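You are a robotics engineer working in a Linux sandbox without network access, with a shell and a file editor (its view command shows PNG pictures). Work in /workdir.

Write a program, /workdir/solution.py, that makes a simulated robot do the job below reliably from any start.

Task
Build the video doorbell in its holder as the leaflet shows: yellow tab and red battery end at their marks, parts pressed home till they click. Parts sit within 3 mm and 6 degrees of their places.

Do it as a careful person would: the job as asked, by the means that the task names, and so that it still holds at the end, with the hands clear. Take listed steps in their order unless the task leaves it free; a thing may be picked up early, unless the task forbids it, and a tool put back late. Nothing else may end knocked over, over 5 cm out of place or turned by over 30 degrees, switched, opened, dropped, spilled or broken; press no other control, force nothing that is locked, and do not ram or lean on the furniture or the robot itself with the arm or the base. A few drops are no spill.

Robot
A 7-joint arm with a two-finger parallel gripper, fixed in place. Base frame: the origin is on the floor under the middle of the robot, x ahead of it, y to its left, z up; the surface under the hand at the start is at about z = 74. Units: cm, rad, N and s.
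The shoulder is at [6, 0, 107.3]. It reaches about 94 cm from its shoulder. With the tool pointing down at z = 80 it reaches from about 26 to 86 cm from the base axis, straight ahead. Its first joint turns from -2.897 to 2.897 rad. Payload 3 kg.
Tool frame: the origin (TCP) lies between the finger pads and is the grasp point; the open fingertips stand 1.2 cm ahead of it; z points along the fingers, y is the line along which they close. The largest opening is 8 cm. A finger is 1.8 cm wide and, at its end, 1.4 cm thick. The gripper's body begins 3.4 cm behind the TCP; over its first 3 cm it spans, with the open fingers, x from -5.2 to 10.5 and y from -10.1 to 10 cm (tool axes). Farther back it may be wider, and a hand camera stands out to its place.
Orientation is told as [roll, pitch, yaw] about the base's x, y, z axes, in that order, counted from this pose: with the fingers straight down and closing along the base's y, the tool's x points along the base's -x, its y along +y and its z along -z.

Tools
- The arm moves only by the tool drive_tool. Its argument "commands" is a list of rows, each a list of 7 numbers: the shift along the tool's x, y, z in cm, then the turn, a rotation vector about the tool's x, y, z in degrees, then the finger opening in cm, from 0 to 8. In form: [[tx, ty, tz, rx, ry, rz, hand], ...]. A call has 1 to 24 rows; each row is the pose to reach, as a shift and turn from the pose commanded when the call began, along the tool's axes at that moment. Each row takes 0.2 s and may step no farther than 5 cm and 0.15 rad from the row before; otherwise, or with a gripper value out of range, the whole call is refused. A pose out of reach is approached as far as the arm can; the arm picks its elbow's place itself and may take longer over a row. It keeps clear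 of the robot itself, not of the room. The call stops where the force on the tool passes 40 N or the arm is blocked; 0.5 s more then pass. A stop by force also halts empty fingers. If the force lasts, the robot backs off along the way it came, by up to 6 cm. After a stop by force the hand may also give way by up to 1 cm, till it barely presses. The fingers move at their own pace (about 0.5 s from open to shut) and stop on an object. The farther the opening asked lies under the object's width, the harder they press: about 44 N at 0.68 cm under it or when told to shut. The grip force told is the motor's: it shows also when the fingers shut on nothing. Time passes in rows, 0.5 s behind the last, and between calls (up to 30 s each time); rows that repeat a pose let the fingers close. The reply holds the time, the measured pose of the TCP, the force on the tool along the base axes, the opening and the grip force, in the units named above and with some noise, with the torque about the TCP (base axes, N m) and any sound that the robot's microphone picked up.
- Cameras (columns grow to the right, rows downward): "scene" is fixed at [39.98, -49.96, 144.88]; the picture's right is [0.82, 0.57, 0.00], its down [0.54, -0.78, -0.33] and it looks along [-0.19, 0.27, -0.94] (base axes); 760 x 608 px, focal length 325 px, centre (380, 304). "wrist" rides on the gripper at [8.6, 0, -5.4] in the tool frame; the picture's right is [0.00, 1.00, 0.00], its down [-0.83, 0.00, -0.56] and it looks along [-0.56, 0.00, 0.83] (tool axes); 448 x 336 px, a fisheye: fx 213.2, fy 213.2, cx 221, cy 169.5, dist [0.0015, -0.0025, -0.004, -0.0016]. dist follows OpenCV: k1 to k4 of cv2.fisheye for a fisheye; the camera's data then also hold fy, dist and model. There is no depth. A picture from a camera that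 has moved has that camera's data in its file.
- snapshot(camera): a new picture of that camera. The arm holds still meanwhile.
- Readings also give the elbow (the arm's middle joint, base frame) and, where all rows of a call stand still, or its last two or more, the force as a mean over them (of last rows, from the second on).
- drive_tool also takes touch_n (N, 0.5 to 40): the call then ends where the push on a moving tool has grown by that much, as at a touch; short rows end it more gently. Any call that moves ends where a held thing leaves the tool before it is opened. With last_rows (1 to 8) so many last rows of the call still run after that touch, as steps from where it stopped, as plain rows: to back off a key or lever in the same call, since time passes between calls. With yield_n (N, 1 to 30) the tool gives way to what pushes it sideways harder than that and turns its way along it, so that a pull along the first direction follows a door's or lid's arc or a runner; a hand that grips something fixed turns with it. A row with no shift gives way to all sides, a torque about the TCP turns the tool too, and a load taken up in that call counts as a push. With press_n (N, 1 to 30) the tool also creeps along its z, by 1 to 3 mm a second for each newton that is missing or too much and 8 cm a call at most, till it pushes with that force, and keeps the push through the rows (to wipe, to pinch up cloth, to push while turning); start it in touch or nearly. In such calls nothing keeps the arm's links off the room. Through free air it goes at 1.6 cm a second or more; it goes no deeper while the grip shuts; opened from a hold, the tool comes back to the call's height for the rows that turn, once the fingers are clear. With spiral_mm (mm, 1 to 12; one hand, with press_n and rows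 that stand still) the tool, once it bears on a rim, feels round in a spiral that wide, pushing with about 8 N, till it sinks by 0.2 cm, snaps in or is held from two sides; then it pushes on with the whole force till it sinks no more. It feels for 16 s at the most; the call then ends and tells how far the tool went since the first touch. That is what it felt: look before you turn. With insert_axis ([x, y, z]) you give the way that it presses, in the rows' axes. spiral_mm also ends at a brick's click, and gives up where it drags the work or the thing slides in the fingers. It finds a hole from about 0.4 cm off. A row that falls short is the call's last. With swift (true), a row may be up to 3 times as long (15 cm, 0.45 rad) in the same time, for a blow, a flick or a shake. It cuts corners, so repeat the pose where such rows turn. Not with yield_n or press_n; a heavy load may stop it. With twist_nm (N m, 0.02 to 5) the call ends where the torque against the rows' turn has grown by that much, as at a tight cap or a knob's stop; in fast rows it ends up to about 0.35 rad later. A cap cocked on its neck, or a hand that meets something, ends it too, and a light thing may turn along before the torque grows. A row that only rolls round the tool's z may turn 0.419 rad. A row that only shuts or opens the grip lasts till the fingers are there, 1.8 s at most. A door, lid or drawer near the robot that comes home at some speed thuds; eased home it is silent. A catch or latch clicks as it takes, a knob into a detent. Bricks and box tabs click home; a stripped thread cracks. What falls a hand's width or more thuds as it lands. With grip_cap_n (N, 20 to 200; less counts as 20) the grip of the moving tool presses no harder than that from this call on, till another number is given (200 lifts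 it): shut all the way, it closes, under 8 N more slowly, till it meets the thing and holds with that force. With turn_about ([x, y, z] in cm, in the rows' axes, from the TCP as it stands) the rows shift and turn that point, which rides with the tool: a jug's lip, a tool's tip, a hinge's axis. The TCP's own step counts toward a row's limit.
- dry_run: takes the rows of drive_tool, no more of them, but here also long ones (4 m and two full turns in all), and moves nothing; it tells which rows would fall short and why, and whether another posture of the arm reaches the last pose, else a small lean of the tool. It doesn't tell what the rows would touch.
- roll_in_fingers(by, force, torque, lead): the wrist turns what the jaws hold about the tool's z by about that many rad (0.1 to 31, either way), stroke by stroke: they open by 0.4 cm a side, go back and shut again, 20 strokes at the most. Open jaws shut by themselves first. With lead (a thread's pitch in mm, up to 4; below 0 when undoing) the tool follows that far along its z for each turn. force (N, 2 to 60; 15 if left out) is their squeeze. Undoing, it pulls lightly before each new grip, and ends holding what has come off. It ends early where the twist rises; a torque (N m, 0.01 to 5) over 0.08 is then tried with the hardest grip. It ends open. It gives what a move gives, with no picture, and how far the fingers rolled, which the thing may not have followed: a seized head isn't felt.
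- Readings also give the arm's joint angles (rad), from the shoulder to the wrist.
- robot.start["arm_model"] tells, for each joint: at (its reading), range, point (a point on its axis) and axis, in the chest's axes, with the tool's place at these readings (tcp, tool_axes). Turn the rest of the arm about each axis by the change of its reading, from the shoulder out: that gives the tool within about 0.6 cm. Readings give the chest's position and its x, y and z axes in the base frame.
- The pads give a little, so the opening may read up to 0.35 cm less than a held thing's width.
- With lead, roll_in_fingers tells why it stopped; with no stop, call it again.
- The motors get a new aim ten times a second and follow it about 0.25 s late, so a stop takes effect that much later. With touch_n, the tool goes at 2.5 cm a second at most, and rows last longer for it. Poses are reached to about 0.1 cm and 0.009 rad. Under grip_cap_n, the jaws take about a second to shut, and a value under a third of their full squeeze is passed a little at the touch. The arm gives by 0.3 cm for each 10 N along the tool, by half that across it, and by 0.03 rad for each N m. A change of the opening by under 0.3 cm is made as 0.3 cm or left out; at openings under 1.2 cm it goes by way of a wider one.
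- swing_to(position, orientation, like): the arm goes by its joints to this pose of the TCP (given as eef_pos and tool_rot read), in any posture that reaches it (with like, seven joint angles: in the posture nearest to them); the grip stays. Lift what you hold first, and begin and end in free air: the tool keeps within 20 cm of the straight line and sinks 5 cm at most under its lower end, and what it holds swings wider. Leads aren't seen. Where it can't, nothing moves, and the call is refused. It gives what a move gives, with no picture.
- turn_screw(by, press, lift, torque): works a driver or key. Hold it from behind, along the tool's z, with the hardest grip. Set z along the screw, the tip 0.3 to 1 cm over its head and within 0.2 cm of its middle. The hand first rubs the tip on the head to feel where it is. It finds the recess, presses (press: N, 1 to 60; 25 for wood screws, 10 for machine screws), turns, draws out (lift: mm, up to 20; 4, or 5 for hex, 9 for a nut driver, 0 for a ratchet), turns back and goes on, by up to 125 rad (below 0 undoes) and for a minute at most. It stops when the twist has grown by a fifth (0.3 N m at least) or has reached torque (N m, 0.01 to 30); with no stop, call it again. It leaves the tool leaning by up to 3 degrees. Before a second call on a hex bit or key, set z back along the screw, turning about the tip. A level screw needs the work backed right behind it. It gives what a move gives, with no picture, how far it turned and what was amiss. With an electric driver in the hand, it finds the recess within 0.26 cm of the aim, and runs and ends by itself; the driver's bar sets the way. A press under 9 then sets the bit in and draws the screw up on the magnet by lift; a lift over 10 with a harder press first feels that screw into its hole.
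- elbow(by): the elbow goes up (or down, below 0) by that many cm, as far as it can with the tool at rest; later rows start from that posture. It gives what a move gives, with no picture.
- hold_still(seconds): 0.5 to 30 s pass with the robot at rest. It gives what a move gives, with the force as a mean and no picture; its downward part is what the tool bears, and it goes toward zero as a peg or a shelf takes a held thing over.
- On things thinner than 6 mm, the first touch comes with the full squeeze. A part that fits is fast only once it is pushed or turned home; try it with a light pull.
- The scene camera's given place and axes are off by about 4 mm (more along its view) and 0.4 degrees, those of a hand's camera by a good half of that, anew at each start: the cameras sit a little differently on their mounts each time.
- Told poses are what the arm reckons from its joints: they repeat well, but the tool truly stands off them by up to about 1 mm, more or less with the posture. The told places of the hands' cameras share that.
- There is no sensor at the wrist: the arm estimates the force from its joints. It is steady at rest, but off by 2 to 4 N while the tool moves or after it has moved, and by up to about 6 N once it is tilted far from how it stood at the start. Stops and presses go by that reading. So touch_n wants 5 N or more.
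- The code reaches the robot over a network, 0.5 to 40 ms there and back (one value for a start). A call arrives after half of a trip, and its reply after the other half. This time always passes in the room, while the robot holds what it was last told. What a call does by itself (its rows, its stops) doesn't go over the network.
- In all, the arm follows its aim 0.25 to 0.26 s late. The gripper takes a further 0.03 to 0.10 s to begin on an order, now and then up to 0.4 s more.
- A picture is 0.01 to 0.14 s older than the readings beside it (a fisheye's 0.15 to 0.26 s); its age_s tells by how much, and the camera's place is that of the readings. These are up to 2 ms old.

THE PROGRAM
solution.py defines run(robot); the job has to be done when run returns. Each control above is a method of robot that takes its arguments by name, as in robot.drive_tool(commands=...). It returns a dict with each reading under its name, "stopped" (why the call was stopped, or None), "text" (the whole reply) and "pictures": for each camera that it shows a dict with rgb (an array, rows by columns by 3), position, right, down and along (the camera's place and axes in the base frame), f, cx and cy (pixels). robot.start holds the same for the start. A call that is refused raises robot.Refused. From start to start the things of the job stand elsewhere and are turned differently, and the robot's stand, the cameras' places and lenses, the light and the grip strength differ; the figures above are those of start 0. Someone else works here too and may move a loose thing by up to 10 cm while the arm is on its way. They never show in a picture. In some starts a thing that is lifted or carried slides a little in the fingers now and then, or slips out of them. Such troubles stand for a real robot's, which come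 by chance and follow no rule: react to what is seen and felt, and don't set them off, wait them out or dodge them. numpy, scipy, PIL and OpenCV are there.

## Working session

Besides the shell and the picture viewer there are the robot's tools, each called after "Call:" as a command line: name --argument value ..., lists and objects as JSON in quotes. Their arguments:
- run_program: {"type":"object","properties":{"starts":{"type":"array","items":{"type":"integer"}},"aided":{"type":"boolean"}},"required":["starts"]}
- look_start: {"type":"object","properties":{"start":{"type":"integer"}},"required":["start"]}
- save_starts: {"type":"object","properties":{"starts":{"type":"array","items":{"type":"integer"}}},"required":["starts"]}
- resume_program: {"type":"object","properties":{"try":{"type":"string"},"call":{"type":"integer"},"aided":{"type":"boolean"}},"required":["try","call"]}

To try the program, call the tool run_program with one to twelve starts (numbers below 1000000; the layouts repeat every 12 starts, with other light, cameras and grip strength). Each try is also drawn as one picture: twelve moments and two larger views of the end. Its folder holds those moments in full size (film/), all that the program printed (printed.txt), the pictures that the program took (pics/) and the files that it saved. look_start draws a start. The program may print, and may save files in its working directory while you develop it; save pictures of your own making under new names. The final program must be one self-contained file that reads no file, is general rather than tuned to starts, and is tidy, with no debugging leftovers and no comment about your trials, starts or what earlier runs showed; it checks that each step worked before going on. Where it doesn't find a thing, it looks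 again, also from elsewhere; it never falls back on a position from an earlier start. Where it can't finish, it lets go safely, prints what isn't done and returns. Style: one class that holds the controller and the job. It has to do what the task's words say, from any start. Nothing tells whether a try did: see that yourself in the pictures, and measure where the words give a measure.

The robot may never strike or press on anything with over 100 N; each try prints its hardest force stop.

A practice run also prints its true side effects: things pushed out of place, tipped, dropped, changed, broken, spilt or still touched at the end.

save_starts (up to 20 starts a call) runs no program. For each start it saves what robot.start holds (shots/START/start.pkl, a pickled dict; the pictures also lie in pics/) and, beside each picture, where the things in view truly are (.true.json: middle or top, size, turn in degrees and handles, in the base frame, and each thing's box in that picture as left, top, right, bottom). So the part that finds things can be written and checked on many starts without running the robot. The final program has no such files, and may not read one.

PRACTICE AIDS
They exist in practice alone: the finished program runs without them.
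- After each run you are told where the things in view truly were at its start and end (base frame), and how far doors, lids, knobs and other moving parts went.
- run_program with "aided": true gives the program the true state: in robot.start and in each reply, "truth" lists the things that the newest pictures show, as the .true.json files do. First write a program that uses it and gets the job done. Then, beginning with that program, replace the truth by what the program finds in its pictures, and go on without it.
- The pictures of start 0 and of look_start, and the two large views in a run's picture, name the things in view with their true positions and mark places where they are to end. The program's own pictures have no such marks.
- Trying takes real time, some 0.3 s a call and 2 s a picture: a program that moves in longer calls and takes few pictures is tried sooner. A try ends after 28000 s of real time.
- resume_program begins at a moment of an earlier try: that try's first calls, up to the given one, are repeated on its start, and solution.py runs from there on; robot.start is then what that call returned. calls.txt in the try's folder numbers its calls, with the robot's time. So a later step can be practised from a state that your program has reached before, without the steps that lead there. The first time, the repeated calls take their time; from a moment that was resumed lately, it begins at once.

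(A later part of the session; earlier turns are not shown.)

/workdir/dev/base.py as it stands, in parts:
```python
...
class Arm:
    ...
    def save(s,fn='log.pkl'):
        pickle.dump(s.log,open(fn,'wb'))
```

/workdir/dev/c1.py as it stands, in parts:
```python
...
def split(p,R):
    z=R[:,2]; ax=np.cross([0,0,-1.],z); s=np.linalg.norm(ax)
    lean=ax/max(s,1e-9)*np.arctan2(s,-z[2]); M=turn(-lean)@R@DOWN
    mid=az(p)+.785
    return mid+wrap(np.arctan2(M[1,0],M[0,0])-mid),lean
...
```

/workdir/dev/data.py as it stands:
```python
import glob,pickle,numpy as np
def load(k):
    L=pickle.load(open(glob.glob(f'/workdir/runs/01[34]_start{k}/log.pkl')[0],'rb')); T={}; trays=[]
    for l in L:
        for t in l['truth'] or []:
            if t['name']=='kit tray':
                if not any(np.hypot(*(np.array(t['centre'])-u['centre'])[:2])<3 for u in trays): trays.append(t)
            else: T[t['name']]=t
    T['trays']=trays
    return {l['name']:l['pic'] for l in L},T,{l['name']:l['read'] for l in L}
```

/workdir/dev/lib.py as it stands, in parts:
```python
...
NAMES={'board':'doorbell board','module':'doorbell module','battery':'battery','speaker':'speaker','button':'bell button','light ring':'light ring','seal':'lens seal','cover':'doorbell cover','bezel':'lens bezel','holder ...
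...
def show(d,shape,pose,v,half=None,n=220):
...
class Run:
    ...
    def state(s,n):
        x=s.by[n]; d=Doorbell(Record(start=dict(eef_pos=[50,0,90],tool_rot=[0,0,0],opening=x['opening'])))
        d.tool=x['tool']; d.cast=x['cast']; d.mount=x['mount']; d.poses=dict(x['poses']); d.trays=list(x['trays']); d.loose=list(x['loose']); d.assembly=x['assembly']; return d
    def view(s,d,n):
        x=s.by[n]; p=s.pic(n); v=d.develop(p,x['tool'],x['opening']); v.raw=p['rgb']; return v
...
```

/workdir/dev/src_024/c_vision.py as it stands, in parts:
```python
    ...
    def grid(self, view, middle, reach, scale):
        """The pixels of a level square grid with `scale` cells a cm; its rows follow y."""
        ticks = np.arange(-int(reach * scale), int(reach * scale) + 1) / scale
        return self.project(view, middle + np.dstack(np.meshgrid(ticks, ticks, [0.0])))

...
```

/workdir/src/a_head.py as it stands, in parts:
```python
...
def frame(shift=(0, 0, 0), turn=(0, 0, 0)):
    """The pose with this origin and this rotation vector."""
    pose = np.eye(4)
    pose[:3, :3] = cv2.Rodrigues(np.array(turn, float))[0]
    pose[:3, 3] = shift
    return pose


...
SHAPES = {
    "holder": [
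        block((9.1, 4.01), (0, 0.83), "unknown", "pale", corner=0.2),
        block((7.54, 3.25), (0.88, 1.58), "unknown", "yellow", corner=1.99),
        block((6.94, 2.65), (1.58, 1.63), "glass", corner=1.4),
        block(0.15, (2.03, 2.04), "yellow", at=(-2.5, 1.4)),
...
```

Call:
run_program --starts '[120,121,122,123,124,125,126,127,128,129,130,131]' --aided false

```text
start 120: the program ran to its end; ended at 521 s after 312 calls; force stops 0; side effects: none; picture: runs/028_start120/film.png
truly, at the start (base frame, cm): doorbell board middle [67.6, -28.5, 76.4], turned 134.0 degrees; speaker middle [55.1, -41.5, 75.6], turned -153.0 degrees; light ring middle [9.6, -70.4, 76.0], turned -91.0 degrees; lens seal middle [35.7, -39.2, 74.8], turned 79.0 degrees; doorbell module middle [26.6, -37.8, 75.0], turned 155.0 degrees; battery middle [27.2, -30.5, 74.8], turned 112.0 degrees; bell button middle [33.2, -57.6, 75.3], turned -71.0 degrees; doorbell cover middle [17.6, -63.1, 76.0], turned -137.0 degrees; lens bezel middle [68.3, -39.5, 74.5], turned -95.0 degrees; kit tray middle [14.2, -61.5, 74.8], turned -134.0 degrees; doorbell shell middle [38.1, -47.9, 75.4], turned -135.0 degrees
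truly, at the end (base frame, cm): light ring middle [35.1, -50.9, 76.9], turned 26.0 degrees; bell button middle [35.1, -50.9, 77.3], turned 102.0 degrees; doorbell cover middle [38.1, -47.9, 76.9], turned -135.0 degrees; lens bezel middle [41.1, -45.0, 78.4], turned -37.0 degrees; doorbell shell middle [38.1, -47.9, 75.4], turned -135.0 degrees; kit tray middle [55.4, -30.6, 74.8], turned -135.0 degrees; leaflet middle [55.0, -69.4, 87.3], turned -125.0 degrees; kit tray middle [14.2, -61.5, 74.8], turned -134.0 degrees
Setback: the board slipped out of the fingers.
Setback: the cover slipped out of the fingers.
The doorbell is built.

start 121: the program ran to its end; ended at 435 s after 266 calls; force stops 0; side effects: none; picture: runs/028_start121/film.png
truly, at the start (base frame, cm): doorbell board middle [61.0, 21.8, 75.5], turned 67.0 degrees; speaker middle [59.7, 31.2, 75.6], turned -26.0 degrees; light ring middle [75.7, -21.5, 75.2], turned -11.0 degrees; lens seal middle [57.7, -30.6, 75.6], turned 38.0 degrees; doorbell module middle [48.3, -0.7, 75.0], turned 48.0 degrees; battery middle [42.2, 27.5, 74.8], turned -134.0 degrees; bell button middle [39.5, -6.3, 74.9], turned 95.0 degrees; doorbell cover middle [64.4, -25.3, 76.0], turned -93.0 degrees; lens bezel middle [63.0, 14.9, 75.3], turned -104.0 degrees; kit tray middle [60.8, -26.5, 74.8], turned -90.0 degrees
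truly, at the end (base frame, cm): light ring middle [60.8, -6.1, 76.9], turned 74.0 degrees; bell button middle [60.8, -6.2, 77.3], turned 172.0 degrees; doorbell cover middle [60.8, -2.0, 76.9], turned -90.0 degrees; lens bezel middle [60.8, 2.2, 78.4], turned -38.0 degrees; doorbell shell middle [60.8, -2.0, 75.4], turned -90.0 degrees; kit tray middle [61.9, 22.2, 74.8], turned -89.0 degrees; leaflet middle [85.7, 9.5, 87.3], turned -88.0 degrees; kit tray middle [60.8, -26.5, 74.8], turned -90.0 degrees
The doorbell is built.

start 122: the program ran to its end; ended at 475 s after 299 calls; force stops 0; side effects: none; picture: runs/028_start122/film.png
truly, at the start (base frame, cm): doorbell board middle [60.7, 27.6, 74.7], turned 6.0 degrees; speaker middle [76.4, -3.0, 74.8], turned -131.0 degrees; light ring middle [68.4, -24.9, 75.2], turned 160.0 degrees; lens seal middle [75.5, -8.2, 74.8], turned -121.0 degrees; doorbell module middle [77.7, -20.0, 75.0], turned -105.0 degrees; battery middle [51.8, 10.4, 74.8], turned -19.0 degrees; bell button middle [57.8, -41.7, 75.7], turned 152.0 degrees; doorbell cover middle [54.1, -12.7, 75.2], turned 113.0 degrees; lens bezel middle [38.6, 9.7, 74.5], turned -150.0 degrees; kit tray middle [52.5, -36.1, 74.8], turned -98.0 degrees; doorbell shell middle [65.8, -12.0, 75.4], turned -90.0 degrees
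truly, at the end (base frame, cm): light ring middle [65.8, -16.3, 76.9], turned -102.0 degrees; bell button middle [65.8, -16.2, 77.3], turned -103.0 degrees; doorbell cover middle [65.8, -12.0, 76.9], turned -90.0 degrees; lens bezel middle [65.8, -7.8, 78.4], turned -88.0 degrees; doorbell shell middle [65.8, -12.0, 75.4], turned -90.0 degrees; leaflet middle [91.8, -8.3, 87.3], turned -90.0 degrees; kit tray middle [65.8, 12.5, 74.8], turned -90.0 degrees; kit tray middle [52.5, -36.1, 74.8], turned -98.0 degrees
The doorbell is built.

start 123: the program ran to its end; ended at 504 s after 302 calls; force stops 0; side effects: none; picture: runs/028_start123/film.png
truly, at the start (base frame, cm): doorbell board middle [19.9, 70.0, 76.0], turned -141.0 degrees; speaker middle [38.7, 76.5, 74.8], turned 131.0 degrees; light ring middle [68.2, 20.6, 76.0], turned -154.0 degrees; lens seal middle [43.3, 35.9, 74.8], turned 38.0 degrees; doorbell module middle [37.2, 41.5, 75.0], turned 138.0 degrees; battery middle [55.9, 60.8, 74.8], turned -66.0 degrees; bell button middle [34.0, 44.7, 74.9], turned -133.0 degrees; doorbell cover middle [68.5, 32.5, 76.0], turned -68.0 degrees; lens bezel middle [17.3, 40.0, 74.5], turned -162.0 degrees; kit tray middle [27.1, 66.0, 74.8], turned -45.0 degrees; doorbell shell middle [44.4, 48.6, 75.4], turned -45.0 degrees
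truly, at the end (base frame, cm): light ring middle [47.4, 45.6, 76.9], turned -63.0 degrees; bell button middle [47.4, 45.6, 77.3], turned -78.0 degrees; doorbell cover middle [44.4, 48.6, 76.9], turned -45.0 degrees; lens bezel middle [41.5, 51.6, 78.4], turned -105.0 degrees; doorbell shell middle [44.4, 48.6, 75.4], turned -45.0 degrees; leaflet middle [69.9, 65.9, 87.3], turned -46.0 degrees; kit tray middle [27.1, 66.0, 74.8], turned -45.0 degrees; kit tray middle [65.8, 29.9, 74.8], turned -65.0 degrees
The doorbell is built.

start 124: the program ran to its end; ended at 790 s after 432 calls; force stops 0; side effects: none; picture: runs/028_start124/film.png
truly, at the start (base frame, cm): doorbell board middle [72.8, 50.5, 76.4], turned 174.0 degrees; speaker middle [62.2, 18.7, 74.8], turned -48.0 degrees; light ring middle [84.7, -17.1, 75.2], turned -129.0 degrees; lens seal middle [47.7, -20.3, 74.8], turned -66.0 degrees; doorbell module middle [82.8, 13.4, 75.0], turned 44.0 degrees; battery middle [65.0, 34.9, 75.6], turned -96.0 degrees; bell button middle [79.6, 18.0, 74.9], turned 9.0 degrees; doorbell cover middle [74.2, -11.8, 76.0], turned -93.0 degrees; lens bezel middle [60.3, 23.6, 74.5], turned 168.0 degrees; doorbell shell middle [70.8, 13.0, 75.4], turned -90.0 degrees; kit tray middle [70.5, -12.9, 74.8], turned -90.0 degrees
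truly, at the end (base frame, cm): light ring middle [70.8, 8.7, 76.9], turned -151.0 degrees; bell button middle [70.8, 8.7, 77.3], turned 64.0 degrees; doorbell cover middle [70.8, 13.0, 76.9], turned -90.0 degrees; lens bezel middle [70.8, 17.2, 78.4], turned -144.0 degrees; doorbell shell middle [70.8, 13.0, 75.4], turned -90.0 degrees; leaflet middle [99.2, 10.3, 87.3], turned -87.0 degrees; kit tray middle [70.5, -12.9, 74.8], turned -90.0 degrees; kit tray middle [64.6, 40.7, 74.8], turned -89.0 degrees
Setback: the module slid in the fingers.
Setback: the speaker slid in the fingers.
Setback: the light ring slipped out of the fingers.
Setback: the cover slid in the fingers.
Setback: the cover slipped out of the fingers.
The doorbell is built.

start 125: the program ran to its end; ended at 503 s after 313 calls; force stops 0; side effects: none; picture: runs/028_start125/film.png
truly, at the start (base frame, cm): doorbell board middle [68.5, 9.4, 76.4], turned -96.0 degrees; speaker middle [45.8, 25.9, 74.8], turned 47.0 degrees; light ring middle [36.0, -31.0, 75.2], turned 8.0 degrees; lens seal middle [42.8, -26.4, 74.8], turned 163.0 degrees; doorbell module middle [48.3, -10.1, 75.0], turned 129.0 degrees; battery middle [59.7, 30.6, 75.6], turned 6.0 degrees; bell button middle [46.7, -4.2, 74.9], turned -20.0 degrees; doorbell cover middle [65.4, -31.8, 76.0], turned -95.0 degrees; lens bezel middle [60.0, 21.6, 75.3], turned 5.0 degrees; doorbell shell middle [60.8, -7.0, 75.4], turned -90.0 degrees; kit tray middle [61.8, -32.9, 74.8], turned -92.0 degrees
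truly, at the end (base frame, cm): light ring middle [60.7, -11.1, 76.9], turned 125.0 degrees; bell button middle [60.7, -11.2, 77.3], turned 54.0 degrees; doorbell cover middle [60.8, -7.0, 76.9], turned -90.0 degrees; lens bezel middle [60.8, -2.8, 78.4], turned 63.0 degrees; doorbell shell middle [60.8, -7.0, 75.4], turned -90.0 degrees; leaflet middle [85.6, -1.1, 87.3], turned -86.0 degrees; kit tray middle [61.8, -32.9, 74.8], turned -92.0 degrees; kit tray middle [61.9, 21.0, 74.8], turned -94.0 degrees
Setback: a finger met something beside the battery.
The doorbell is built.

start 126: the program ran to its end; ended at 567 s after 352 calls; force stops 0; side effects: none; picture: runs/028_start126/film.png
truly, at the start (base frame, cm): doorbell board middle [49.6, 53.0, 75.2], turned -13.0 degrees; speaker middle [22.1, 47.5, 74.8], turned 33.0 degrees; light ring middle [64.9, 3.6, 75.2], turned 142.0 degrees; lens seal middle [61.4, 49.0, 74.8], turned -149.0 degrees; doorbell module middle [34.3, 63.2, 75.8], turned 162.0 degrees; battery middle [21.1, 70.1, 75.6], turned 67.0 degrees; bell button middle [74.5, 25.4, 75.7], turned 150.0 degrees; doorbell cover middle [63.7, 23.0, 76.0], turned 120.0 degrees; lens bezel middle [40.7, 35.7, 74.5], turned 140.0 degrees; doorbell shell middle [47.9, 45.1, 75.4], turned -45.0 degrees; kit tray middle [63.7, 27.5, 74.8], turned -48.0 degrees
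truly, at the end (base frame, cm): light ring middle [50.8, 42.1, 76.9], turned -92.0 degrees; bell button middle [50.8, 42.1, 77.3], turned -77.0 degrees; doorbell cover middle [47.9, 45.1, 76.9], turned -46.0 degrees; lens bezel middle [45.0, 48.1, 78.4], turned -139.0 degrees; doorbell shell middle [47.9, 45.1, 75.4], turned -45.0 degrees; leaflet middle [62.3, 68.4, 87.3], turned -48.0 degrees; kit tray middle [27.4, 66.2, 74.8], turned -43.0 degrees; kit tray middle [63.7, 27.5, 74.8], turned -48.0 degrees
Setback: the board slipped out of the fingers.
Setback: the battery slid in the fingers.
Setback: the battery slipped out of the fingers.
Setback: the battery slid in the fingers.
The doorbell is built.

start 127: the program ran to its end; ended at 451 s after 276 calls; force stops 0; side effects: none; picture: runs/028_start127/film.png
truly, at the start (base frame, cm): doorbell board middle [21.8, 48.4, 76.4], turned 81.0 degrees; speaker middle [49.7, 57.4, 74.8], turned 119.0 degrees; light ring middle [76.5, 20.6, 76.0], turned 90.0 degrees; lens seal middle [36.5, 34.5, 74.8], turned -52.0 degrees; doorbell module middle [53.6, 51.1, 75.0], turned 57.0 degrees; battery middle [11.3, 65.4, 74.8], turned 116.0 degrees; bell button middle [40.8, 39.7, 74.9], turned -153.0 degrees; doorbell cover middle [61.3, 18.6, 76.0], turned 156.0 degrees; lens bezel middle [41.3, 66.3, 74.5], turned 179.0 degrees; kit tray middle [67.0, 22.7, 74.8], turned -15.0 degrees
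truly, at the end (base frame, cm): light ring middle [50.9, 42.2, 76.9], turned -170.0 degrees; bell button middle [50.9, 42.2, 77.3], turned -103.0 degrees; doorbell cover middle [47.9, 45.2, 76.9], turned -45.0 degrees; lens bezel middle [44.9, 48.1, 78.4], turned -129.0 degrees; doorbell shell middle [47.9, 45.2, 75.4], turned -45.0 degrees; kit tray middle [27.6, 56.8, 74.8], turned -49.0 degrees; leaflet middle [64.4, 68.5, 87.3], turned -44.0 degrees; kit tray middle [67.0, 22.7, 74.8], turned -15.0 degrees
Setback: the button slipped out of the fingers.
The doorbell is built.

start 128: the program ran to its end; ended at 453 s after 276 calls; force stops 0; side effects: none; picture: runs/028_start128/film.png
truly, at the start (base frame, cm): doorbell board middle [59.4, 23.9, 76.0], turned -9.0 degrees; speaker middle [49.5, 12.6, 74.8], turned 143.0 degrees; light ring middle [47.4, -3.9, 75.2], turned 117.0 degrees; lens seal middle [58.3, -45.3, 74.8], turned -140.0 degrees; doorbell module middle [68.9, 2.4, 75.0], turned 146.0 degrees; battery middle [66.9, 16.5, 75.6], turned -102.0 degrees; bell button middle [50.0, 1.3, 74.9], turned 150.0 degrees; doorbell cover middle [58.4, -25.3, 76.0], turned 154.0 degrees; lens bezel middle [48.7, 7.2, 74.5], turned -21.0 degrees; kit tray middle [59.9, -25.4, 74.8], turned -90.0 degrees; doorbell shell middle [60.8, -2.0, 75.4], turned -90.0 degrees
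truly, at the end (base frame, cm): light ring middle [60.8, -6.2, 76.9], turned -168.0 degrees; bell button middle [60.8, -6.2, 77.3], turned -157.0 degrees; doorbell cover middle [60.8, -2.0, 76.9], turned -90.0 degrees; lens bezel middle [60.8, 2.2, 78.4], turned 36.0 degrees; doorbell shell middle [60.8, -2.0, 75.4], turned -90.0 degrees; kit tray middle [64.2, 25.8, 74.8], turned -93.0 degrees; leaflet middle [86.3, -11.0, 87.3], turned -86.0 degrees; kit tray middle [59.9, -25.4, 74.8], turned -90.0 degrees
Setback: the speaker is not where it was.
The doorbell is built.

start 129: the program ran to its end; ended at 420 s after 264 calls; force stops 0; side effects: none; picture: runs/028_start129/film.png
truly, at the start (base frame, cm): doorbell board middle [54.9, 21.2, 76.4], turned -142.0 degrees; speaker middle [66.9, 34.5, 75.6], turned 118.0 degrees; light ring middle [82.7, -19.3, 75.2], turned -83.0 degrees; lens seal middle [51.0, -6.7, 74.8], turned 133.0 degrees; doorbell module middle [49.8, 11.8, 75.0], turned -129.0 degrees; battery middle [63.3, 40.2, 75.6], turned -43.0 degrees; bell button middle [59.5, -7.3, 75.3], turned -70.0 degrees; doorbell cover middle [54.6, -25.2, 76.0], turned -38.0 degrees; lens bezel middle [72.0, 8.6, 74.5], turned -177.0 degrees; kit tray middle [63.1, 30.9, 74.8], turned -104.0 degrees; doorbell shell middle [60.8, 3.0, 75.4], turned -90.0 degrees
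truly, at the end (base frame, cm): light ring middle [60.7, -1.2, 76.9], turned -2.0 degrees; bell button middle [60.7, -1.2, 77.3], turned -70.0 degrees; doorbell cover middle [60.8, 3.0, 76.9], turned -90.0 degrees; lens bezel middle [60.8, 7.2, 78.4], turned -101.0 degrees; doorbell shell middle [60.8, 3.0, 75.4], turned -90.0 degrees; leaflet middle [88.4, 13.7, 87.3], turned -91.0 degrees; kit tray middle [57.2, -24.3, 74.8], turned -71.0 degrees; kit tray middle [63.0, 30.8, 74.8], turned -104.0 degrees
The doorbell is built.

start 130: the program ran to its end; ended at 492 s after 304 calls; force stops 0; side effects: none; picture: runs/028_start130/film.png
truly, at the start (base frame, cm): doorbell board middle [18.4, 55.1, 75.6], turned 160.0 degrees; speaker middle [39.2, 51.1, 74.8], turned 170.0 degrees; light ring middle [37.8, 41.8, 75.2], turned -76.0 degrees; lens seal middle [46.8, 32.0, 74.8], turned -21.0 degrees; doorbell module middle [51.7, 61.2, 75.0], turned 158.0 degrees; battery middle [24.7, 82.9, 74.8], turned 83.0 degrees; bell button middle [54.9, 47.1, 74.9], turned -171.0 degrees; doorbell cover middle [69.9, 32.9, 76.0], turned -48.0 degrees; lens bezel middle [31.2, 52.8, 75.3], turned -8.0 degrees
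truly, at the end (base frame, cm): light ring middle [50.8, 42.1, 76.9], turned -3.0 degrees; bell button middle [50.9, 42.1, 77.3], turned -95.0 degrees; doorbell cover middle [47.9, 45.1, 76.9], turned -45.0 degrees; lens bezel middle [44.9, 48.1, 78.4], turned 76.0 degrees; doorbell shell middle [47.9, 45.1, 75.4], turned -45.0 degrees; leaflet middle [72.8, 59.6, 87.3], turned -47.0 degrees; kit tray middle [68.2, 29.5, 74.8], turned -45.0 degrees; kit tray middle [30.6, 62.5, 74.8], turned -45.0 degrees
The doorbell is built.

start 131: the program ran to its end; ended at 565 s after 315 calls; force stops 0; side effects: none; picture: runs/028_start131/film.png
truly, at the start (base frame, cm): doorbell board middle [46.2, 33.8, 74.7], turned 129.0 degrees; speaker middle [62.9, 47.4, 74.8], turned 158.0 degrees; light ring middle [75.6, 27.0, 75.2], turned -69.0 degrees; lens seal middle [64.6, 41.4, 74.8], turned -33.0 degrees; doorbell module middle [55.3, 52.1, 75.0], turned -166.0 degrees; battery middle [33.7, 50.3, 75.6], turned -55.0 degrees; bell button middle [56.1, 28.1, 74.9], turned -119.0 degrees; doorbell cover middle [70.4, 20.6, 76.0], turned 157.0 degrees; lens bezel middle [14.3, 49.6, 74.5], turned 59.0 degrees; doorbell shell middle [51.5, 41.6, 75.4], turned -45.0 degrees; kit tray middle [34.1, 58.9, 74.8], turned -45.0 degrees; kit tray middle [66.8, 19.3, 74.8], turned -43.0 degrees; leaflet middle [72.7, 59.0, 87.3], turned -42.0 degrees
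truly, at the end (base frame, cm): light ring middle [54.4, 38.6, 76.9], turned 32.0 degrees; bell button middle [54.4, 38.6, 77.3], turned -117.0 degrees; doorbell cover middle [51.4, 41.6, 76.9], turned -45.0 degrees; lens bezel middle [48.5, 44.5, 78.4], turned 103.0 degrees; doorbell shell middle [51.4, 41.6, 75.4], turned -45.0 degrees; kit tray middle [34.3, 59.2, 74.8], turned -45.0 degrees; leaflet middle [72.7, 59.0, 87.3], turned -42.0 degrees; kit tray middle [66.8, 19.3, 74.8], turned -43.0 degrees
Setback: the fingers did not close on the module as planned.
The doorbell is built.
```

```bash
cd /workdir; cp -r src dev/src_028; cp solution.py dev/solution_028.py; ls runs | tail -14; ls runs/028_start124; ls runs/028_start124/film
```

```text
027_start114
027_start118
028_start120
028_start121
028_start122
028_start123
028_start124
028_start125
028_start126
028_start127
028_start128
028_start129
028_start130
028_start131
calls.txt
film
film.png
pics
printed.txt
solution.py
00_0s.png
01_25s.png
02_61s.png
03_103s.png
04_131s.png
05_191s.png
06_260s.png
07_333s.png
08_413s.png
09_512s.png
10_642s.png
11_790s.png
```

View /workdir/runs/028_start124/film.png

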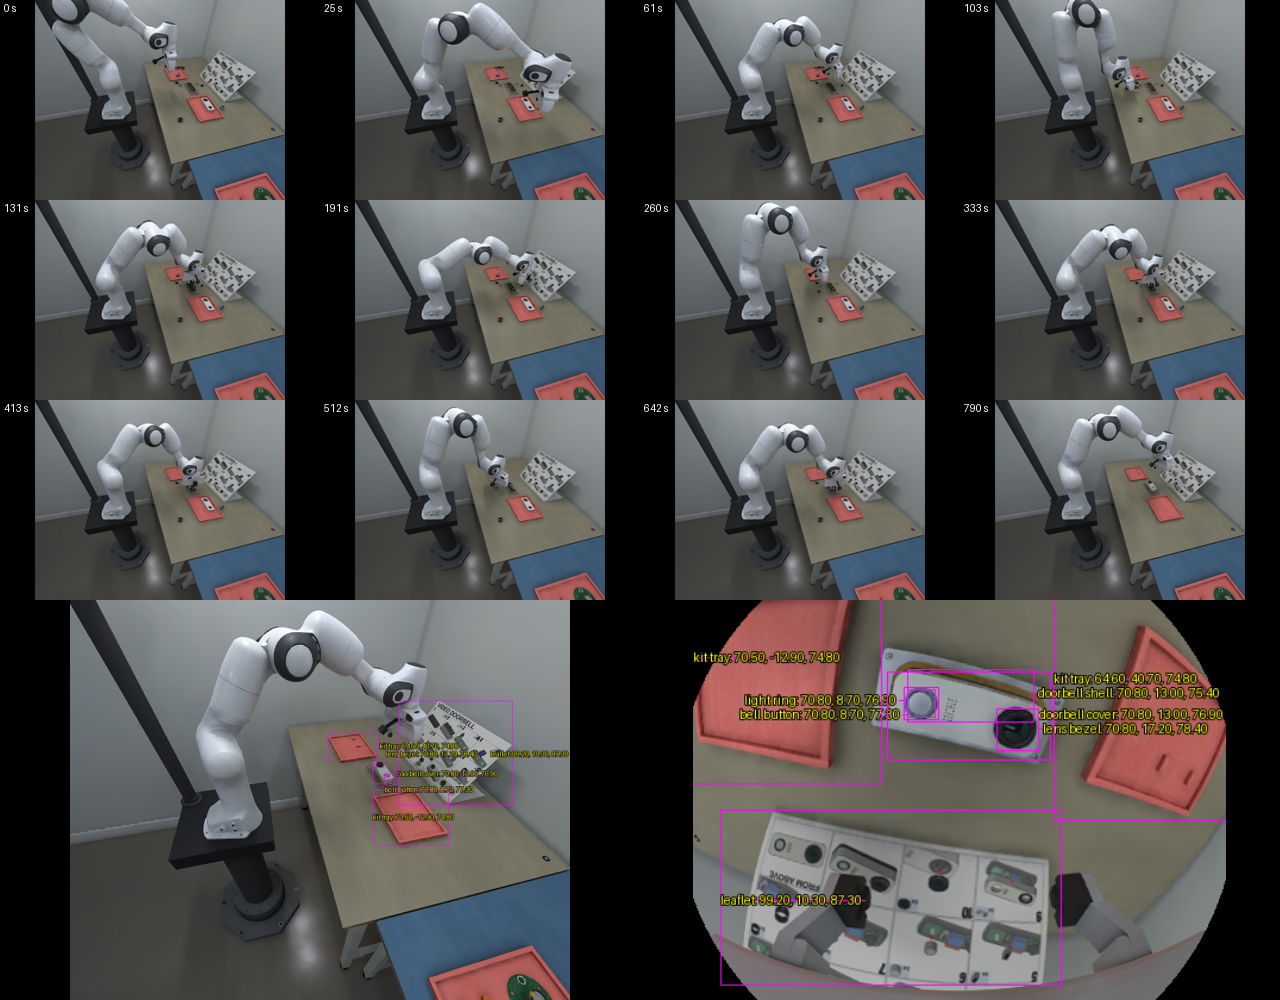

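```bash
cd /workdir/dev; cat lib.py; cat tr.sh; cat tail.py; cat stress.py; cat ed.py
```

```text
import os
if os.path.exists('/workdir/v/a.png'): os.remove('/workdir/v/a.png')
import sys,glob,time
from geo import save,grid,gam
from data import *
src=''.join(open(f).read() for f in sorted(glob.glob('/workdir/src/[a-e]_*.py')))
exec(compile(src,'src','exec'))
NAMES={'board':'doorbell board','module':'doorbell module','battery':'battery','speaker':'speaker','button':'bell button','light ring':'light ring','seal':'lens seal','cover':'doorbell cover','bezel':'lens bezel','holder':'doorbell shell'}
def tool(r):
    M=frame(r['eef_pos']); M[:3,:3]=Rotation.from_euler('xyz',r['tool_rot']).as_matrix(); return M@TOOL_DOWN
def views(k):
    P,T,R=load(k); d=Doorbell(Record(start=R['survey_0'])); V={}
    for n in ['survey_2']+list(P):
        if n!='scene': V[n]=d.develop(P[n],tool(R[n]),R[n]['opening']); V[n].raw=P[n]['rgb']
    return d,V,T
def tpose(T,n):
    t=T[NAMES[n]]; return frame([*t['centre'][:2],74 if n=='holder' else t['foot_top_z'][0]],[0,0,np.radians(t['yaw'])])
PAL=np.array([[150,140,100],[110,100,70],[255,150,150],[200,110,110],[255,0,255],[0,0,0],[60,0,0],[255,255,255],[0,160,0],[0,0,255],[0,220,220],[220,0,0],[230,170,0],[255,255,0]],'f4')
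def classimg(v):
    s=(1+(((v.tones[:,:,None]-MEANS)/SPREADS)**2).sum(3)/6)**-4.5/SPREADS.prod(1)**.5; s/=s.sum(2,keepdims=True)
    return ((s@PAL)*(.5+.5*v.usable[...,None])).astype('u1')
def show(d,shape,pose,v,half=None,n=220):
    core,reach=d.span(shape); half=half or reach*.8; c=carry(pose,core); o=d.eye(v); D=np.linalg.norm(c-o); z=(c-o)/D
    r=unit((v.tool@d.mount)[:3,0]-z*(z@(v.tool@d.mount)[:3,0])); dn=np.cross(z,r)
    a,b=np.meshgrid(np.linspace(-half,half,n),np.linspace(-half,half,n))
    im=gam(d.sample(v.raw,d.project(v,c+a[...,None]*r+b[...,None]*dn),cv2.INTER_CUBIC),.65).copy()
    pts,found,nor,w=d.trace(shape,pose,v,1.5)
    if len(pts):
      miss=((d.project(v,carry(pose,pts))-found)*nor).sum(1)
      q=carry(pose,pts)-o; q*=D/(q@z)[:,None]
      for a,b,m,ww in zip(q@r,q@dn,miss,w): cv2.circle(im,(int((half+a)/2/half*(n-1)*16),int((half+b)/2/half*(n-1)*16)),10,(0,255,0) if ww>0 and abs(m)<.7 else (255,0,255),-1,cv2.LINE_AA,4)
    return im
def calib(d,V,T):
    H=[V[f'holder_{i}'] for i in range(7)]
    p,s=d.refine(SHAPES['holder'],H,tpose(T,'holder'),[1,1,.5,.01,.01,.1],radii=(8,6,4,3,2,1.5,1.5),calibrate=True)
    return p,s
def calib(d,V,T):
    H=[V[f'holder_{i}'] for i in range(7)]
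    return d.refine(SHAPES['holder'],H,tpose(T,'holder'),[1,1,.003,.003,.003,.1],radii=(8,6,4,3,2,1.5,1.5),calibrate=True)
def dims(name,cases,spread,calibrate=False,damp=.25,radius=2.5,fixed=(),quiet=False,gain=1.3):
    """cases: (d,views,pose). Linear regression of the block dimensions."""
    shape=SHAPES[name]+[b.hole for b in SHAPES[name] if b.hole]; nb=len(shape); K=7; H=np.eye(nb*K)/damp**2; g=np.zeros(nb*K); cnt=np.zeros(nb); allm=[]
    for i,j in fixed: H[i*K+j,i*K+j]=1e9
    allp=np.vstack([b.rims.reshape(-1,3) for b in shape]); who=np.concatenate([[(i,k,j) for k in (0,1) for j in range(len(b.normals))] for i,b in enumerate(shape)])
    for d,vs,pose in cases:
        Js=[];Ds=[];ms=[];ws=[]
        for v in vs:
            pts,found,nor,w=d.trace(SHAPES[name],pose,v,radius)
            if not len(pts): continue
            f=lambda P,M=pose,mo=None:((d.project(v,carry(M,P),mo)-found)*nor).sum(1)
            m=f(pts); G=np.stack([(f(pts+1e-4*e)-m)/1e-4 for e in np.eye(3)],1)
            J=[(f(pts,pose@frame(1e-4*e[:3],1e-4*e[3:]))-m)/1e-4 for e in np.eye(6)]
            if calibrate: J+=[(f(pts,pose,d.mount@frame(1e-4*e[:3],1e-4*e[3:]))-m)/1e-4 for e in np.eye(6)]
            D=np.zeros((len(pts),nb*K)); dist=np.linalg.norm((pts[:,None]-allp)*[30,30,1],axis=2)
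            for r,(i,k,j) in enumerate(who[dist.argmin(1)]):
                b=shape[i]; n=b.normals[j]; s=np.sign(np.round(pts[r,:2]-b.at,6)); o=i*K; cnt[i]+=w[r]>0
                if b.half[0]==b.half[1]==b.corner: D[r,o]=G[r]@n
                else:
                    D[r,o]=G[r,0]*s[0]*(abs(n[0])>1e-6); D[r,o+1]=G[r,1]*s[1]*(abs(n[1])>1e-6)
                    if min(abs(n[:2]))>1e-6: D[r,o+2]=G[r,:2]@(n[:2]-s)
                if dist[r].min()<1e-6: D[r,o+3+k]=G[r,2]
                if np.any(b.at): D[r,o+5:o+7]=G[r,:2]
            Js.append(np.array(J).T);Ds.append(D);ms.append(m);ws.append(w/(1+(m/.8)**2)); allm.append(m[w>0])
        J,D,m,w=map(np.concatenate,(Js,Ds,ms,ws)); sp=np.r_[spread,[.3]*3+[.01]*3] if calibrate else np.array(spread)
        A=np.linalg.inv(J.T*w@J+np.diag(sp**-2.)); B=D.T*w@J
        H+=D.T*w@D-B@A@B.T; g+=D.T@(w*m)-B@A@(J.T@(w*m))
    x=-np.linalg.solve(H,g).reshape(nb,K); sd=np.sqrt(np.diag(np.linalg.inv(H))).reshape(nb,K)
    if not quiet: print(name,'median miss',np.round(np.median(np.abs(np.concatenate(allm))),2))
    for i,(b,dx,s,c) in enumerate(zip(list(shape),x,sd,cnt)):
        cur=np.r_[b.half,b.corner,b.heights,b.at]; new=cur+np.clip(dx*gain,-.1,.1)*(s<.08)
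        if np.ptp(b.heights)<.06: new[3]=new[4]-np.ptp(b.heights)
        circ=b.half[0]==b.half[1]==b.corner
        shape[i]=block(new[0] if circ else tuple(new[:2]),tuple(new[3:5]),LABELS[b.side],LABELS[b.top],at=tuple(new[5:]),corner=max(.02,min(new[2],*new[:2])) if b.corner>.06 else .05)
        shape[i].hole=b.hole; b.__dict__.update(shape[i].__dict__)
        if not quiet: print('  ',i,LABELS[b.side],int(c),' '.join(f'{n}={a:.2f}{e:+.2f}' for n,a,e,q in zip(['hx','hy','r','z0','z1','x','y'],cur,dx,s) if q<.08))
import json
from PIL import Image
class Run:
    def __init__(s,name):
        s.dir=f'/workdir/runs/{name}/'; s.shots,s.calls=pickle.load(open(s.dir+'log.pkl','rb')); s.by={x['n']:x for x in s.shots}; s.files=dict(zip(s.by,sorted(glob.glob(s.dir+'pics/*_wrist.png'),key=lambda f:int(f.split('/')[-1].split('_')[0]))[1:]))
    def pic(s,n):
        f=s.files[n][:-4]; p=json.load(open(f+'.json')); p['rgb']=np.array(Image.open(f+'.png').convert('RGB')); return p
    def state(s,n):
        x=s.by[n]; d=Doorbell(Record(start=dict(eef_pos=[50,0,90],tool_rot=[0,0,0],opening=x['opening'])))
        d.tool=x['tool']; d.cast=x['cast']; d.mount=x['mount']; d.poses=dict(x['poses']); d.trays=list(x['trays']); d.loose=list(x['loose']); d.assembly=x['assembly']; return d
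    def view(s,d,n):
        x=s.by[n]; p=s.pic(n); v=d.develop(p,x['tool'],x['opening']); v.raw=p['rgb']; return v
    def pc(s,a,b):
        for n,tag,rows,o,r in s.calls:
            if a<=n<=b: print(n,tag,rows,o,'t',r['time'],np.round(np.array(r['eef_pos'])-[0,0,74],2),'F',np.round(r['force']),'o',r['opening'],'g',r['grasp_force'],(r['stopped'] or '')[:40],r.get('heard',''))
def recal(R,n):
    """State of an old run (told-camera convention) with a new calibration."""
    d=R.state(n)
    if abs(d.mount[0,3])<4:
        d.mount=None; H=[R.view(d,x['n']) for x in R.shots if x['tag']=='calibrate']
        h,s=d.refine(SHAPES['holder'],H,d.poses['holder'],(1,1,.003,.003,.003,.1),(8,6,4,3,2,1.5,1.5),calibrate=True); d.poses['holder']=d.assembly=h; d.sup=s
    return d
#!/bin/bash
# tr.sh run_start part [maxlines]
awk -v p="== $2" 'index($0,p){f=1;print;next} /== /{f=0} f' /workdir/runs/$1/trace.txt | sed -e "s/stopped in row \([0-9]*\): /r\1 /" -e "s/the force on the tool changed[^']*/touch/" -e "s/; the commanded[^']*//" -e "s/  */ /g" | cut -c1-190 | head -${3:-40}


# ======================= development tail =======================
import pickle, time, traceback
NAMES={'board':'doorbell board','module':'doorbell module','battery':'battery','speaker':'speaker','button':'bell button','light ring':'light ring','seal':'lens seal','cover':'doorbell cover','bezel':'lens bezel','holder':'doorbell shell'}
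class Spy:
    def __init__(s,robot): s.r=robot; s.start=robot.start; s.Refused=robot.Refused; s.truth={}; s.n=0; s.calls=[]; s.out=open('trace.txt','w'); s.t=0; s.tag=''
    def log(s,*a): print(f'{s.n:3d} {s.t:5.1f}',*a,file=s.out,flush=True)
    def know(s,r):
        s.n+=1; s.t=r.get('time',s.t); s.now=r.get('truth') or []
        for t in s.now: s.truth[t['name']]=t
        return r
    def elbow(s,**k):
        r=s.know(s.r.elbow(**k)); s.log('   elbow',r['joint angles'][2],r['stopped'] or ''); return r
    def snapshot(s,**k): return s.know(s.r.snapshot(**k))
    def drive_tool(s,**k):
        r=s.know(s.r.drive_tool(**k)); o={a:b for a,b in k.items() if a!='commands'}
        s.calls.append((s.n,s.tag,len(k['commands']),o,{a:b for a,b in r.items() if a not in('pictures','wrist','scene','truth')}))
        odd=[str(v)[:90] for a,v in r.items() if (a.startswith('out of') or a=='heard' or a=='stopped') and v]
        if odd or 'press_n' in o: s.log('   call',s.tag,o,odd,'F',np.round(r['force']),'z %.2f o %.2f'%(r['eef_pos'][2]-74,r['opening']),'h %.2f'%s.d.height() if s.d.held and s.tag=='insert' and False else '')
        return r
def six(M): return ' '.join(f'{x:.2f}' for x in M[:3,3])+' |'+' '.join(f'{x:.1f}' for x in Rotation.from_matrix(M[:3,:3]).as_rotvec(degrees=True))
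class Dev(Doorbell):
    def __init__(s,robot):
        s.spy=Spy(robot); s.spy.d=s; s.shots=[]; s.name=''; super().__init__(s.spy); s.log=s.spy.log
        for m in ('take_stock','calibrate','survey','inspect','inspect_work','pick','has_slid','insert','review','put_down','release'): s.tagged(m)
    def tagged(s,m):
        f=getattr(s,m)
        def g(*a,**k):
            old,s.spy.tag=s.spy.tag,m
            try: return f(*a,**k)
            except RuntimeError as e:
                if not getattr(e,'seen',0): s.log('!!',m,e); e.seen=1
                raise
            finally: s.spy.tag=old
        setattr(s,m,g)
    def look(s,goal=None):
        v=super().look(goal)
        s.shots.append(dict(n=s.spy.n,tag=s.spy.tag,name=s.name,tool=v.tool,opening=v.opening,cast=s.cast,mount=s.mount,held=s.held and s.held.pose.copy(),poses=dict(s.poses),trays=list(s.trays),loose=list(s.loose),assembly=s.poses.get('holder'),upward=dict(s.upward),truth=s.spy.now))
        return v
    def err(s,name,pose):
        t=s.spy.truth.get(NAMES[name])
        if not t: return ''
        e=s.middle(name,pose)-t['centre']; y=np.degrees(wrap(np.arctan2(pose[1,0],pose[0,0])-np.radians(t['yaw']))) if LOOKS[name][1] else 0
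        return f'[err {e[0]:.1f} {e[1]:.1f} {e[2]:.1f} y{y:.0f} true tilt {t["tilt"]}]'
    def rel(s,name):
        t=s.spy.truth.get(NAMES[name]); h=s.spy.truth.get(NAMES['holder'])
        if not t or not h: return ''
        e=carry(frame(turn=-np.radians(h['yaw'])*UP),np.array(t['centre'])-h['centre'])
        return f'[true {e[0]:.1f} {e[1]:.1f} z{t["foot_top_z"][0]-74:.1f} y{np.degrees(wrap(np.radians(t["yaw"]-h["yaw"]))):.0f} t{t["tilt"]}]'
    def take_stock(s):
        super().take_stock(); s.log('holder',six(s.poses['holder']),s.err('holder',s.poses['holder']),'mount',six(s.mount),'trays',len(s.trays),'missing',[n for n in [*PARTS,'leaflet'] if n not in s.poses])
    def install(s,name):
        s.name=name; s.log('==',name); super().install(name)
    def inspect(s,name,place):
        r=super().inspect(name,place)
        s.log(' inspect',np.round(place[:2],1),r and f'score {r.score:.2f} level {r.level} z {r.pose[2,3]-74:.2f} tilt {np.degrees(tilt(r.pose)):.0f} '+s.err(name,r.pose)); return r
    def plan_grasp(s,name):
        g=super().plan_grasp(name); s.plan=f'direct {g.direct} cost {g.cost:.1f} lean {180-np.degrees(tilt(g.tool)):.0f} pitch {180-np.degrees(tilt(g.pose)):.0f} strain {s.strain(g.tool):.1f} room {g.room:.2f} kind {g.kind[0]} '+s.err(name,s.poses[name]); return g
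    def pick(s,name):
        s.plan=''
        try: super().pick(name)
        finally: s.log(' pick',s.plan,'o',s.reading['opening'])
    def steadiness(s,*a):
        r=super().steadiness(*a); s.log(' steady %.2f'%r); return r
    def inspect_work(s,name):
        r=super().inspect_work(name)
        s.log(' inspect_work',r and f'score {r.score:.2f} z {r.pose[2,3]-74:.2f} tilt {np.degrees(tilt(r.pose)):.0f} '+s.err(name,r.pose)); return r
    def measure(s,name,views,place,*a,**k):
        r=super().measure(name,views,place,*a,**k)
        if len(views)>2: s.log('  rival score %.2f level %s tilt %.0f'%(r.score,r.level,np.degrees(tilt(r.pose))))
        return r
    def height(s):
        h=super().height(); P=np.linalg.inv(s.seat(s.held.name))@s.measured()@s.held.pose
        if s.spy.n!=getattr(s,'said',0): s.log('   at',f'h {h:.2f} xy {P[0,3]:.2f} {P[1,3]:.2f} F {s.reading["force"][2]:.0f}'); s.said=s.spy.n
        return h
    def insert(s,*a,**k):
        super().insert(*a,**k); s.height(); s.log(' insert True')
    def review(s,name):
        s.revs=[]
        try: super().review(name)
        finally: s.log(' review',s.rel(name),s.revs); s.revs=None
    revs=None
    def match(s,shape,views,poses,*a,**k):
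        r=super().match(shape,views,poses,*a,**k)
        if s.revs is not None: s.revs.append('agree %.2f '%r.agreement+six(np.linalg.inv(s.seat(s.name))@poses[0]))
        return r
    def put_down(s):
        n=s.held.name; super().put_down(); s.log(' put_down tilt %.0f'%np.degrees(tilt(s.poses[n])),'lowest %.2f'%(carry(s.poses[n],s.corners(n))[:,2].min()-74))
def run(robot):
    d=Dev(robot); t=time.time()
    try: d.build()
    except Exception: print(traceback.format_exc()[-700:])
    d.log('end',round(time.time()-t),'s real',round(time.process_time()),'cpu')
    pickle.dump((d.shots,d.spy.calls),open('log.pkl','wb'))

class Stress(Dev):
    """lets each part fall once over the assembly"""
    done=set()
    def insert(s):
        name=s.held.name
        if not hasattr(s,'rng'): s.rng=np.random.default_rng(int(abs(s.robot.start['pictures']['wrist']['rgb'].astype(int).sum())))
        if name not in s.done and s.rng.random()<PROB:
            s.done.add(name); seat=s.seat(name); off=np.r_[s.rng.uniform(-1,1,2)*(3.5,2.5),CARRY_HEIGHT+.3-PARTS[name].seat[2]]
            g=seat@frame(off,(0,0,s.rng.uniform(-.3,.3)))@np.linalg.inv(s.held.pose); s.travel(g); s.log(' DROP',off.round(1))
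            s.hand=s.held.opening; s.held=None; s.stay(5); s.poses[name]=frame((*s.tool[:2,3],TABLE_Z)); raise RuntimeError('dropped')
        super().insert()
PROB=.6
def run(robot):
    d=Stress(robot); t=time.time()
    try: d.build()
    except Exception: print(traceback.format_exc()[-700:])
    d.log('end',round(time.time()-t),'s real',round(time.process_time()),'cpu')
    pickle.dump((d.shots,d.spy.calls),open('log.pkl','wb'))
def sub(f,old,new,count=1):
    p='/workdir/src/'+f; s=open(p).read()
    assert s.count(old)>=1,(f,old[:60]); assert count!=1 or s.count(old)==1,('many',old[:60])
    open(p,'w').write(s.replace(old,new))
def between(f,a,b,new):
    p='/workdir/src/'+f; s=open(p).read(); i=s.index(a); j=s.index(b,i) if b else len(s)
    open(p,'w').write(s[:i]+new+s[j:])
```

```bash
cd /workdir/dev; bash tr.sh 027_start112 cover 50 | cut -c1-230
```

```text
537 969.0 == cover
541 973.3 inspect [ 74.2 -11.8] score 2.12 level True z 0.76 tilt 0 [err -0.0 0.0 -0.0 y-1 true tilt 0]
548 986.6 pick direct True cost 0.1 lean 0 pitch 0 strain 0.0 room 0.53 kind 0 [err -0.0 0.0 -0.0 y-1 true tilt 0] o 4.91
549 989.6 DROP [ 1. -2.4 4. ]
550 991.3 !! insert dropped
560 1003.7 inspect [68.4 12. ] score 1.54 level True z 0.05 tilt 0 [err 0.0 0.0 0.1 y180 true tilt 180]
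562 1009.0 rival score 1.54 level True tilt 0
567 1017.8 pick direct True cost 0.1 lean 0 pitch 0 strain 0.0 room 0.53 kind 0 [err 0.0 0.0 0.1 y180 true tilt 180] o 4.91
570 1024.0 steady 1.00
573 1028.6 call insert {'touch_n': 6} ['r9 touch'] F [-1. -1. 1.] z 6.40 o 4.91 
573 1028.6 at h 4.19 xy 0.05 0.15 F 1
574 1045.7 call insert {'press_n': 10, 'spiral_mm': 4} [] F [ 2. -12. 10.] z 6.22 o 4.91 
574 1045.7 at h 4.01 xy -0.29 -0.01 F 10
575 1046.8 at h 4.01 xy -0.30 -0.01 F 6
579 1053.1 call insert {'touch_n': 6} ['r8 touch'] F [-2. -3. 1.] z 6.32 o 4.91 
579 1053.1 at h 4.11 xy -0.01 -0.00 F 1
580 1070.2 call insert {'press_n': 10, 'spiral_mm': 4} [] F [9. 8. 6.] z 6.29 o 4.91 
580 1070.2 at h 4.08 xy 0.15 0.04 F 6
581 1071.3 at h 4.15 xy 0.26 -0.07 F 6
582 1073.1 !! insert the cover did not go home
586 1081.0 call put_down {'touch_n': 5} ['r13 touch'] F [-2. -2. 0.] z 2.47 o 4.91 
589 1084.9 put_down tilt 0 lowest 0.24
593 1090.4 inspect [49.8 10.9] score 1.48 level True z 0.08 tilt 0 [err 0.0 -0.0 0.1 y0 true tilt 180]
595 1095.5 rival score 1.48 level True tilt 0
600 1104.3 pick direct True cost 0.1 lean 0 pitch 0 strain 0.0 room 0.53 kind 0 [err 0.0 -0.0 0.1 y0 true tilt 180] o 4.91
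603 1111.0 steady 1.00
606 1115.9 call insert {'touch_n': 6} ['r11 touch'] F [-1. -1. 1.] z 6.01 o 4.91 
606 1115.9 at h 3.84 xy -0.01 0.07 F 1
607 1133.0 call insert {'press_n': 10, 'spiral_mm': 4} [] F [-2. -1. 4.] z 6.01 o 4.91 
607 1133.0 at h 3.84 xy -0.21 -0.02 F 4
608 1134.1 at h 3.84 xy -0.21 -0.03 F 4
612 1140.6 call insert {'touch_n': 6} ['r10 touch'] F [-1. -1. 0.] z 6.00 o 4.91 
612 1140.6 at h 3.83 xy 0.03 0.04 F 0
613 1157.7 call insert {'press_n': 10, 'spiral_mm': 4} [] F [ 0. -1. 6.] z 6.01 o 4.91 
613 1157.7 at h 3.84 xy -0.27 -0.27 F 6
614 1158.8 at h 3.84 xy -0.26 -0.28 F 4
615 1160.5 !! insert the cover did not go home
619 1168.6 call put_down {'touch_n': 5} ['r12 touch'] F [ 0. -0. -1.] z 2.25 o 4.91 
622 1172.3 put_down tilt 0 lowest 0.08
626 1177.8 inspect [50.2 9.4] score 1.44 level True z 0.12 tilt 0 [err -0.0 -0.0 0.1 y180 true tilt 180]
628 1183.0 rival score 1.45 level True tilt 0
633 1191.7 pick direct True cost 0.1 lean 0 pitch 0 strain 0.0 room 0.53 kind 0 [err -0.0 -0.0 0.1 y180 true tilt 180] o 4.91
636 1198.2 steady 1.00
639 1202.7 call insert {'touch_n': 6} ['r9 touch'] F [-2. -0. -1.] z 6.44 o 4.91 
639 1202.7 at h 4.23 xy -0.01 0.07 F -1
640 1219.8 call insert {'press_n': 10, 'spiral_mm': 4} [] F [-0. 1. 4.] z 6.31 o 4.91 
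640 1219.8 at h 4.10 xy 0.11 0.01 F 4
641 1220.9 at h 4.10 xy 0.11 0.01 F 5
645 1227.1 call insert {'touch_n': 6} ['r9 touch'] F [-0. -0. 1.] z 6.35 o 4.91 
645 1227.1 at h 4.14 xy -0.05 0.08 F 1
```

```bash
cd /workdir/dev; export OMP_NUM_THREADS=1 OPENBLAS_NUM_THREADS=1; cat > u30.py <<'E'
from lib import *
R=Run('027_start112')
ns=[x['n'] for x in R.shots if x['name']=='cover' and x['tag'] in('inspect','pick')][:14]
print([(n,R.by[n]['tag']) for n in ns])
ims=[]
for n in [539,541,558,560,591,593,624,626]:
    if n not in R.by: print('no',n); continue
    d=R.state(n); v=R.view(d,n)
    t=[t for t in R.by[n]['truth'] if t['name']=='doorbell cover'][0]
    p=frame([*t['centre'][:2],t['foot_top_z'][0]],[0,0,np.radians(t['yaw'])])
    ims.append(show(d,SHAPES['cover'],p,v,8.5,320))
save('/workdir/v/a.png',grid(ims,4)) if False else Image.fromarray(np.vstack([np.hstack(ims[:4]),np.hstack(ims[4:8])])).save('/workdir/v/a.png')
E
python u30.py
```

```text
[(539, 'inspect'), (541, 'inspect'), (543, 'pick'), (547, 'pick'), (554, 'inspect'), (556, 'inspect'), (558, 'inspect'), (560, 'inspect'), (562, 'pick'), (566, 'pick'), (591, 'inspect'), (593, 'inspect'), (595, 'pick'), (599, 'pick')]
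```

View /workdir/v/a.png

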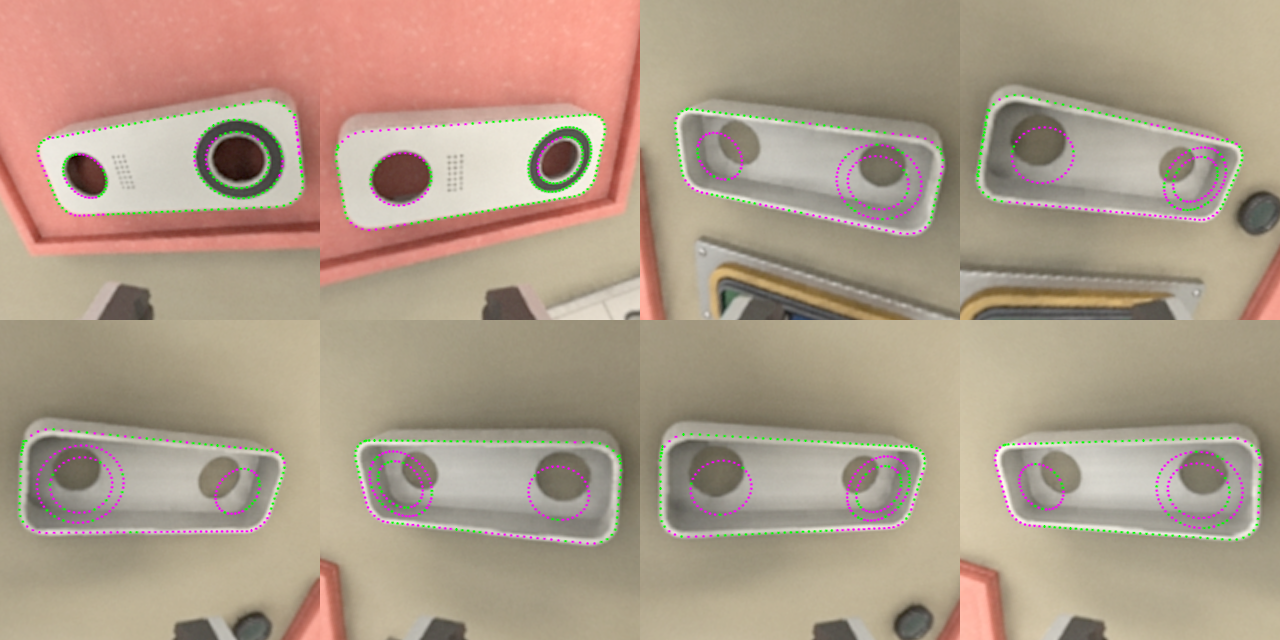

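```bash
cd /workdir/dev; export OMP_NUM_THREADS=1 OPENBLAS_NUM_THREADS=1; grep -h -B0 "inspect" ../runs/02[2-7]*/trace.txt >/dev/null; cat > u31.py <<'E'
from lib import *
# all cover sightings whose true tilt is not zero
for f in sorted(glob.glob('/workdir/runs/0[12]*/log.pkl')):
    nm=f.split('/')[-2]
    if int(nm[:3])<19: continue
    try: R=Run(nm)
    except Exception as e: continue
    o=[]
    for x in R.shots:
        if x['tag'] in('inspect','inspect_work') and x['name'] in('cover','board'):
            t=[t for t in x['truth'] if t['name']==NAMES[x['name']]]
            if t and x['name']=='cover' and (t[0]['tilt']>3 or t[0]['foot_top_z'][0]>75): o.append((x['n'],x['tag'][7:9],t[0]['tilt'],round(t[0]['foot_top_z'][0]-74,1)))
            if t and x['name']=='board' and t[0]['tilt']>35: o.append(('B',x['n'],t[0]['tilt']))
    if o: print(nm,o[:8])
E
python u31.py
```

```text
021_start53 [(449, '', 19, 0.0), (451, '', 19, 0.0), (453, '', 19, 0.0), (455, '', 19, 0.0)]
023_start74 [(841, '', 19, 0.0), (843, '', 19, 0.0), (849, '', 19, 0.0), (851, '', 19, 0.0)]
024_start89 [(288, '', 3, 1.4), (290, '', 3, 1.4), (292, '', 3, 1.4), (294, '', 3, 1.4)]
025_start104 [(475, '', 11, 1.4), (478, '', 11, 1.4), (481, '_w', 11, 1.4), (484, '_w', 11, 1.4), (500, '_w', 11, 1.4), (503, '_w', 11, 1.4), (526, '', 11, 1.4), (528, '', 11, 1.4)]
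027_start108 [(553, '', 38, -0.1), (555, '', 38, -0.1), (557, '_w', 38, -0.1), (559, '_w', 38, -0.1), (565, '', 38, -0.1), (567, '', 38, -0.1), (569, '_w', 38, -0.1), (571, '_w', 38, -0.1)]
027_start112 [(554, '', 180, 0.0), (556, '', 180, 0.0), (558, '', 180, 0.0), (560, '', 180, 0.0), (591, '', 180, 0.0), (593, '', 180, 0.0), (624, '', 180, 0.0), (626, '', 180, 0.0)]
```

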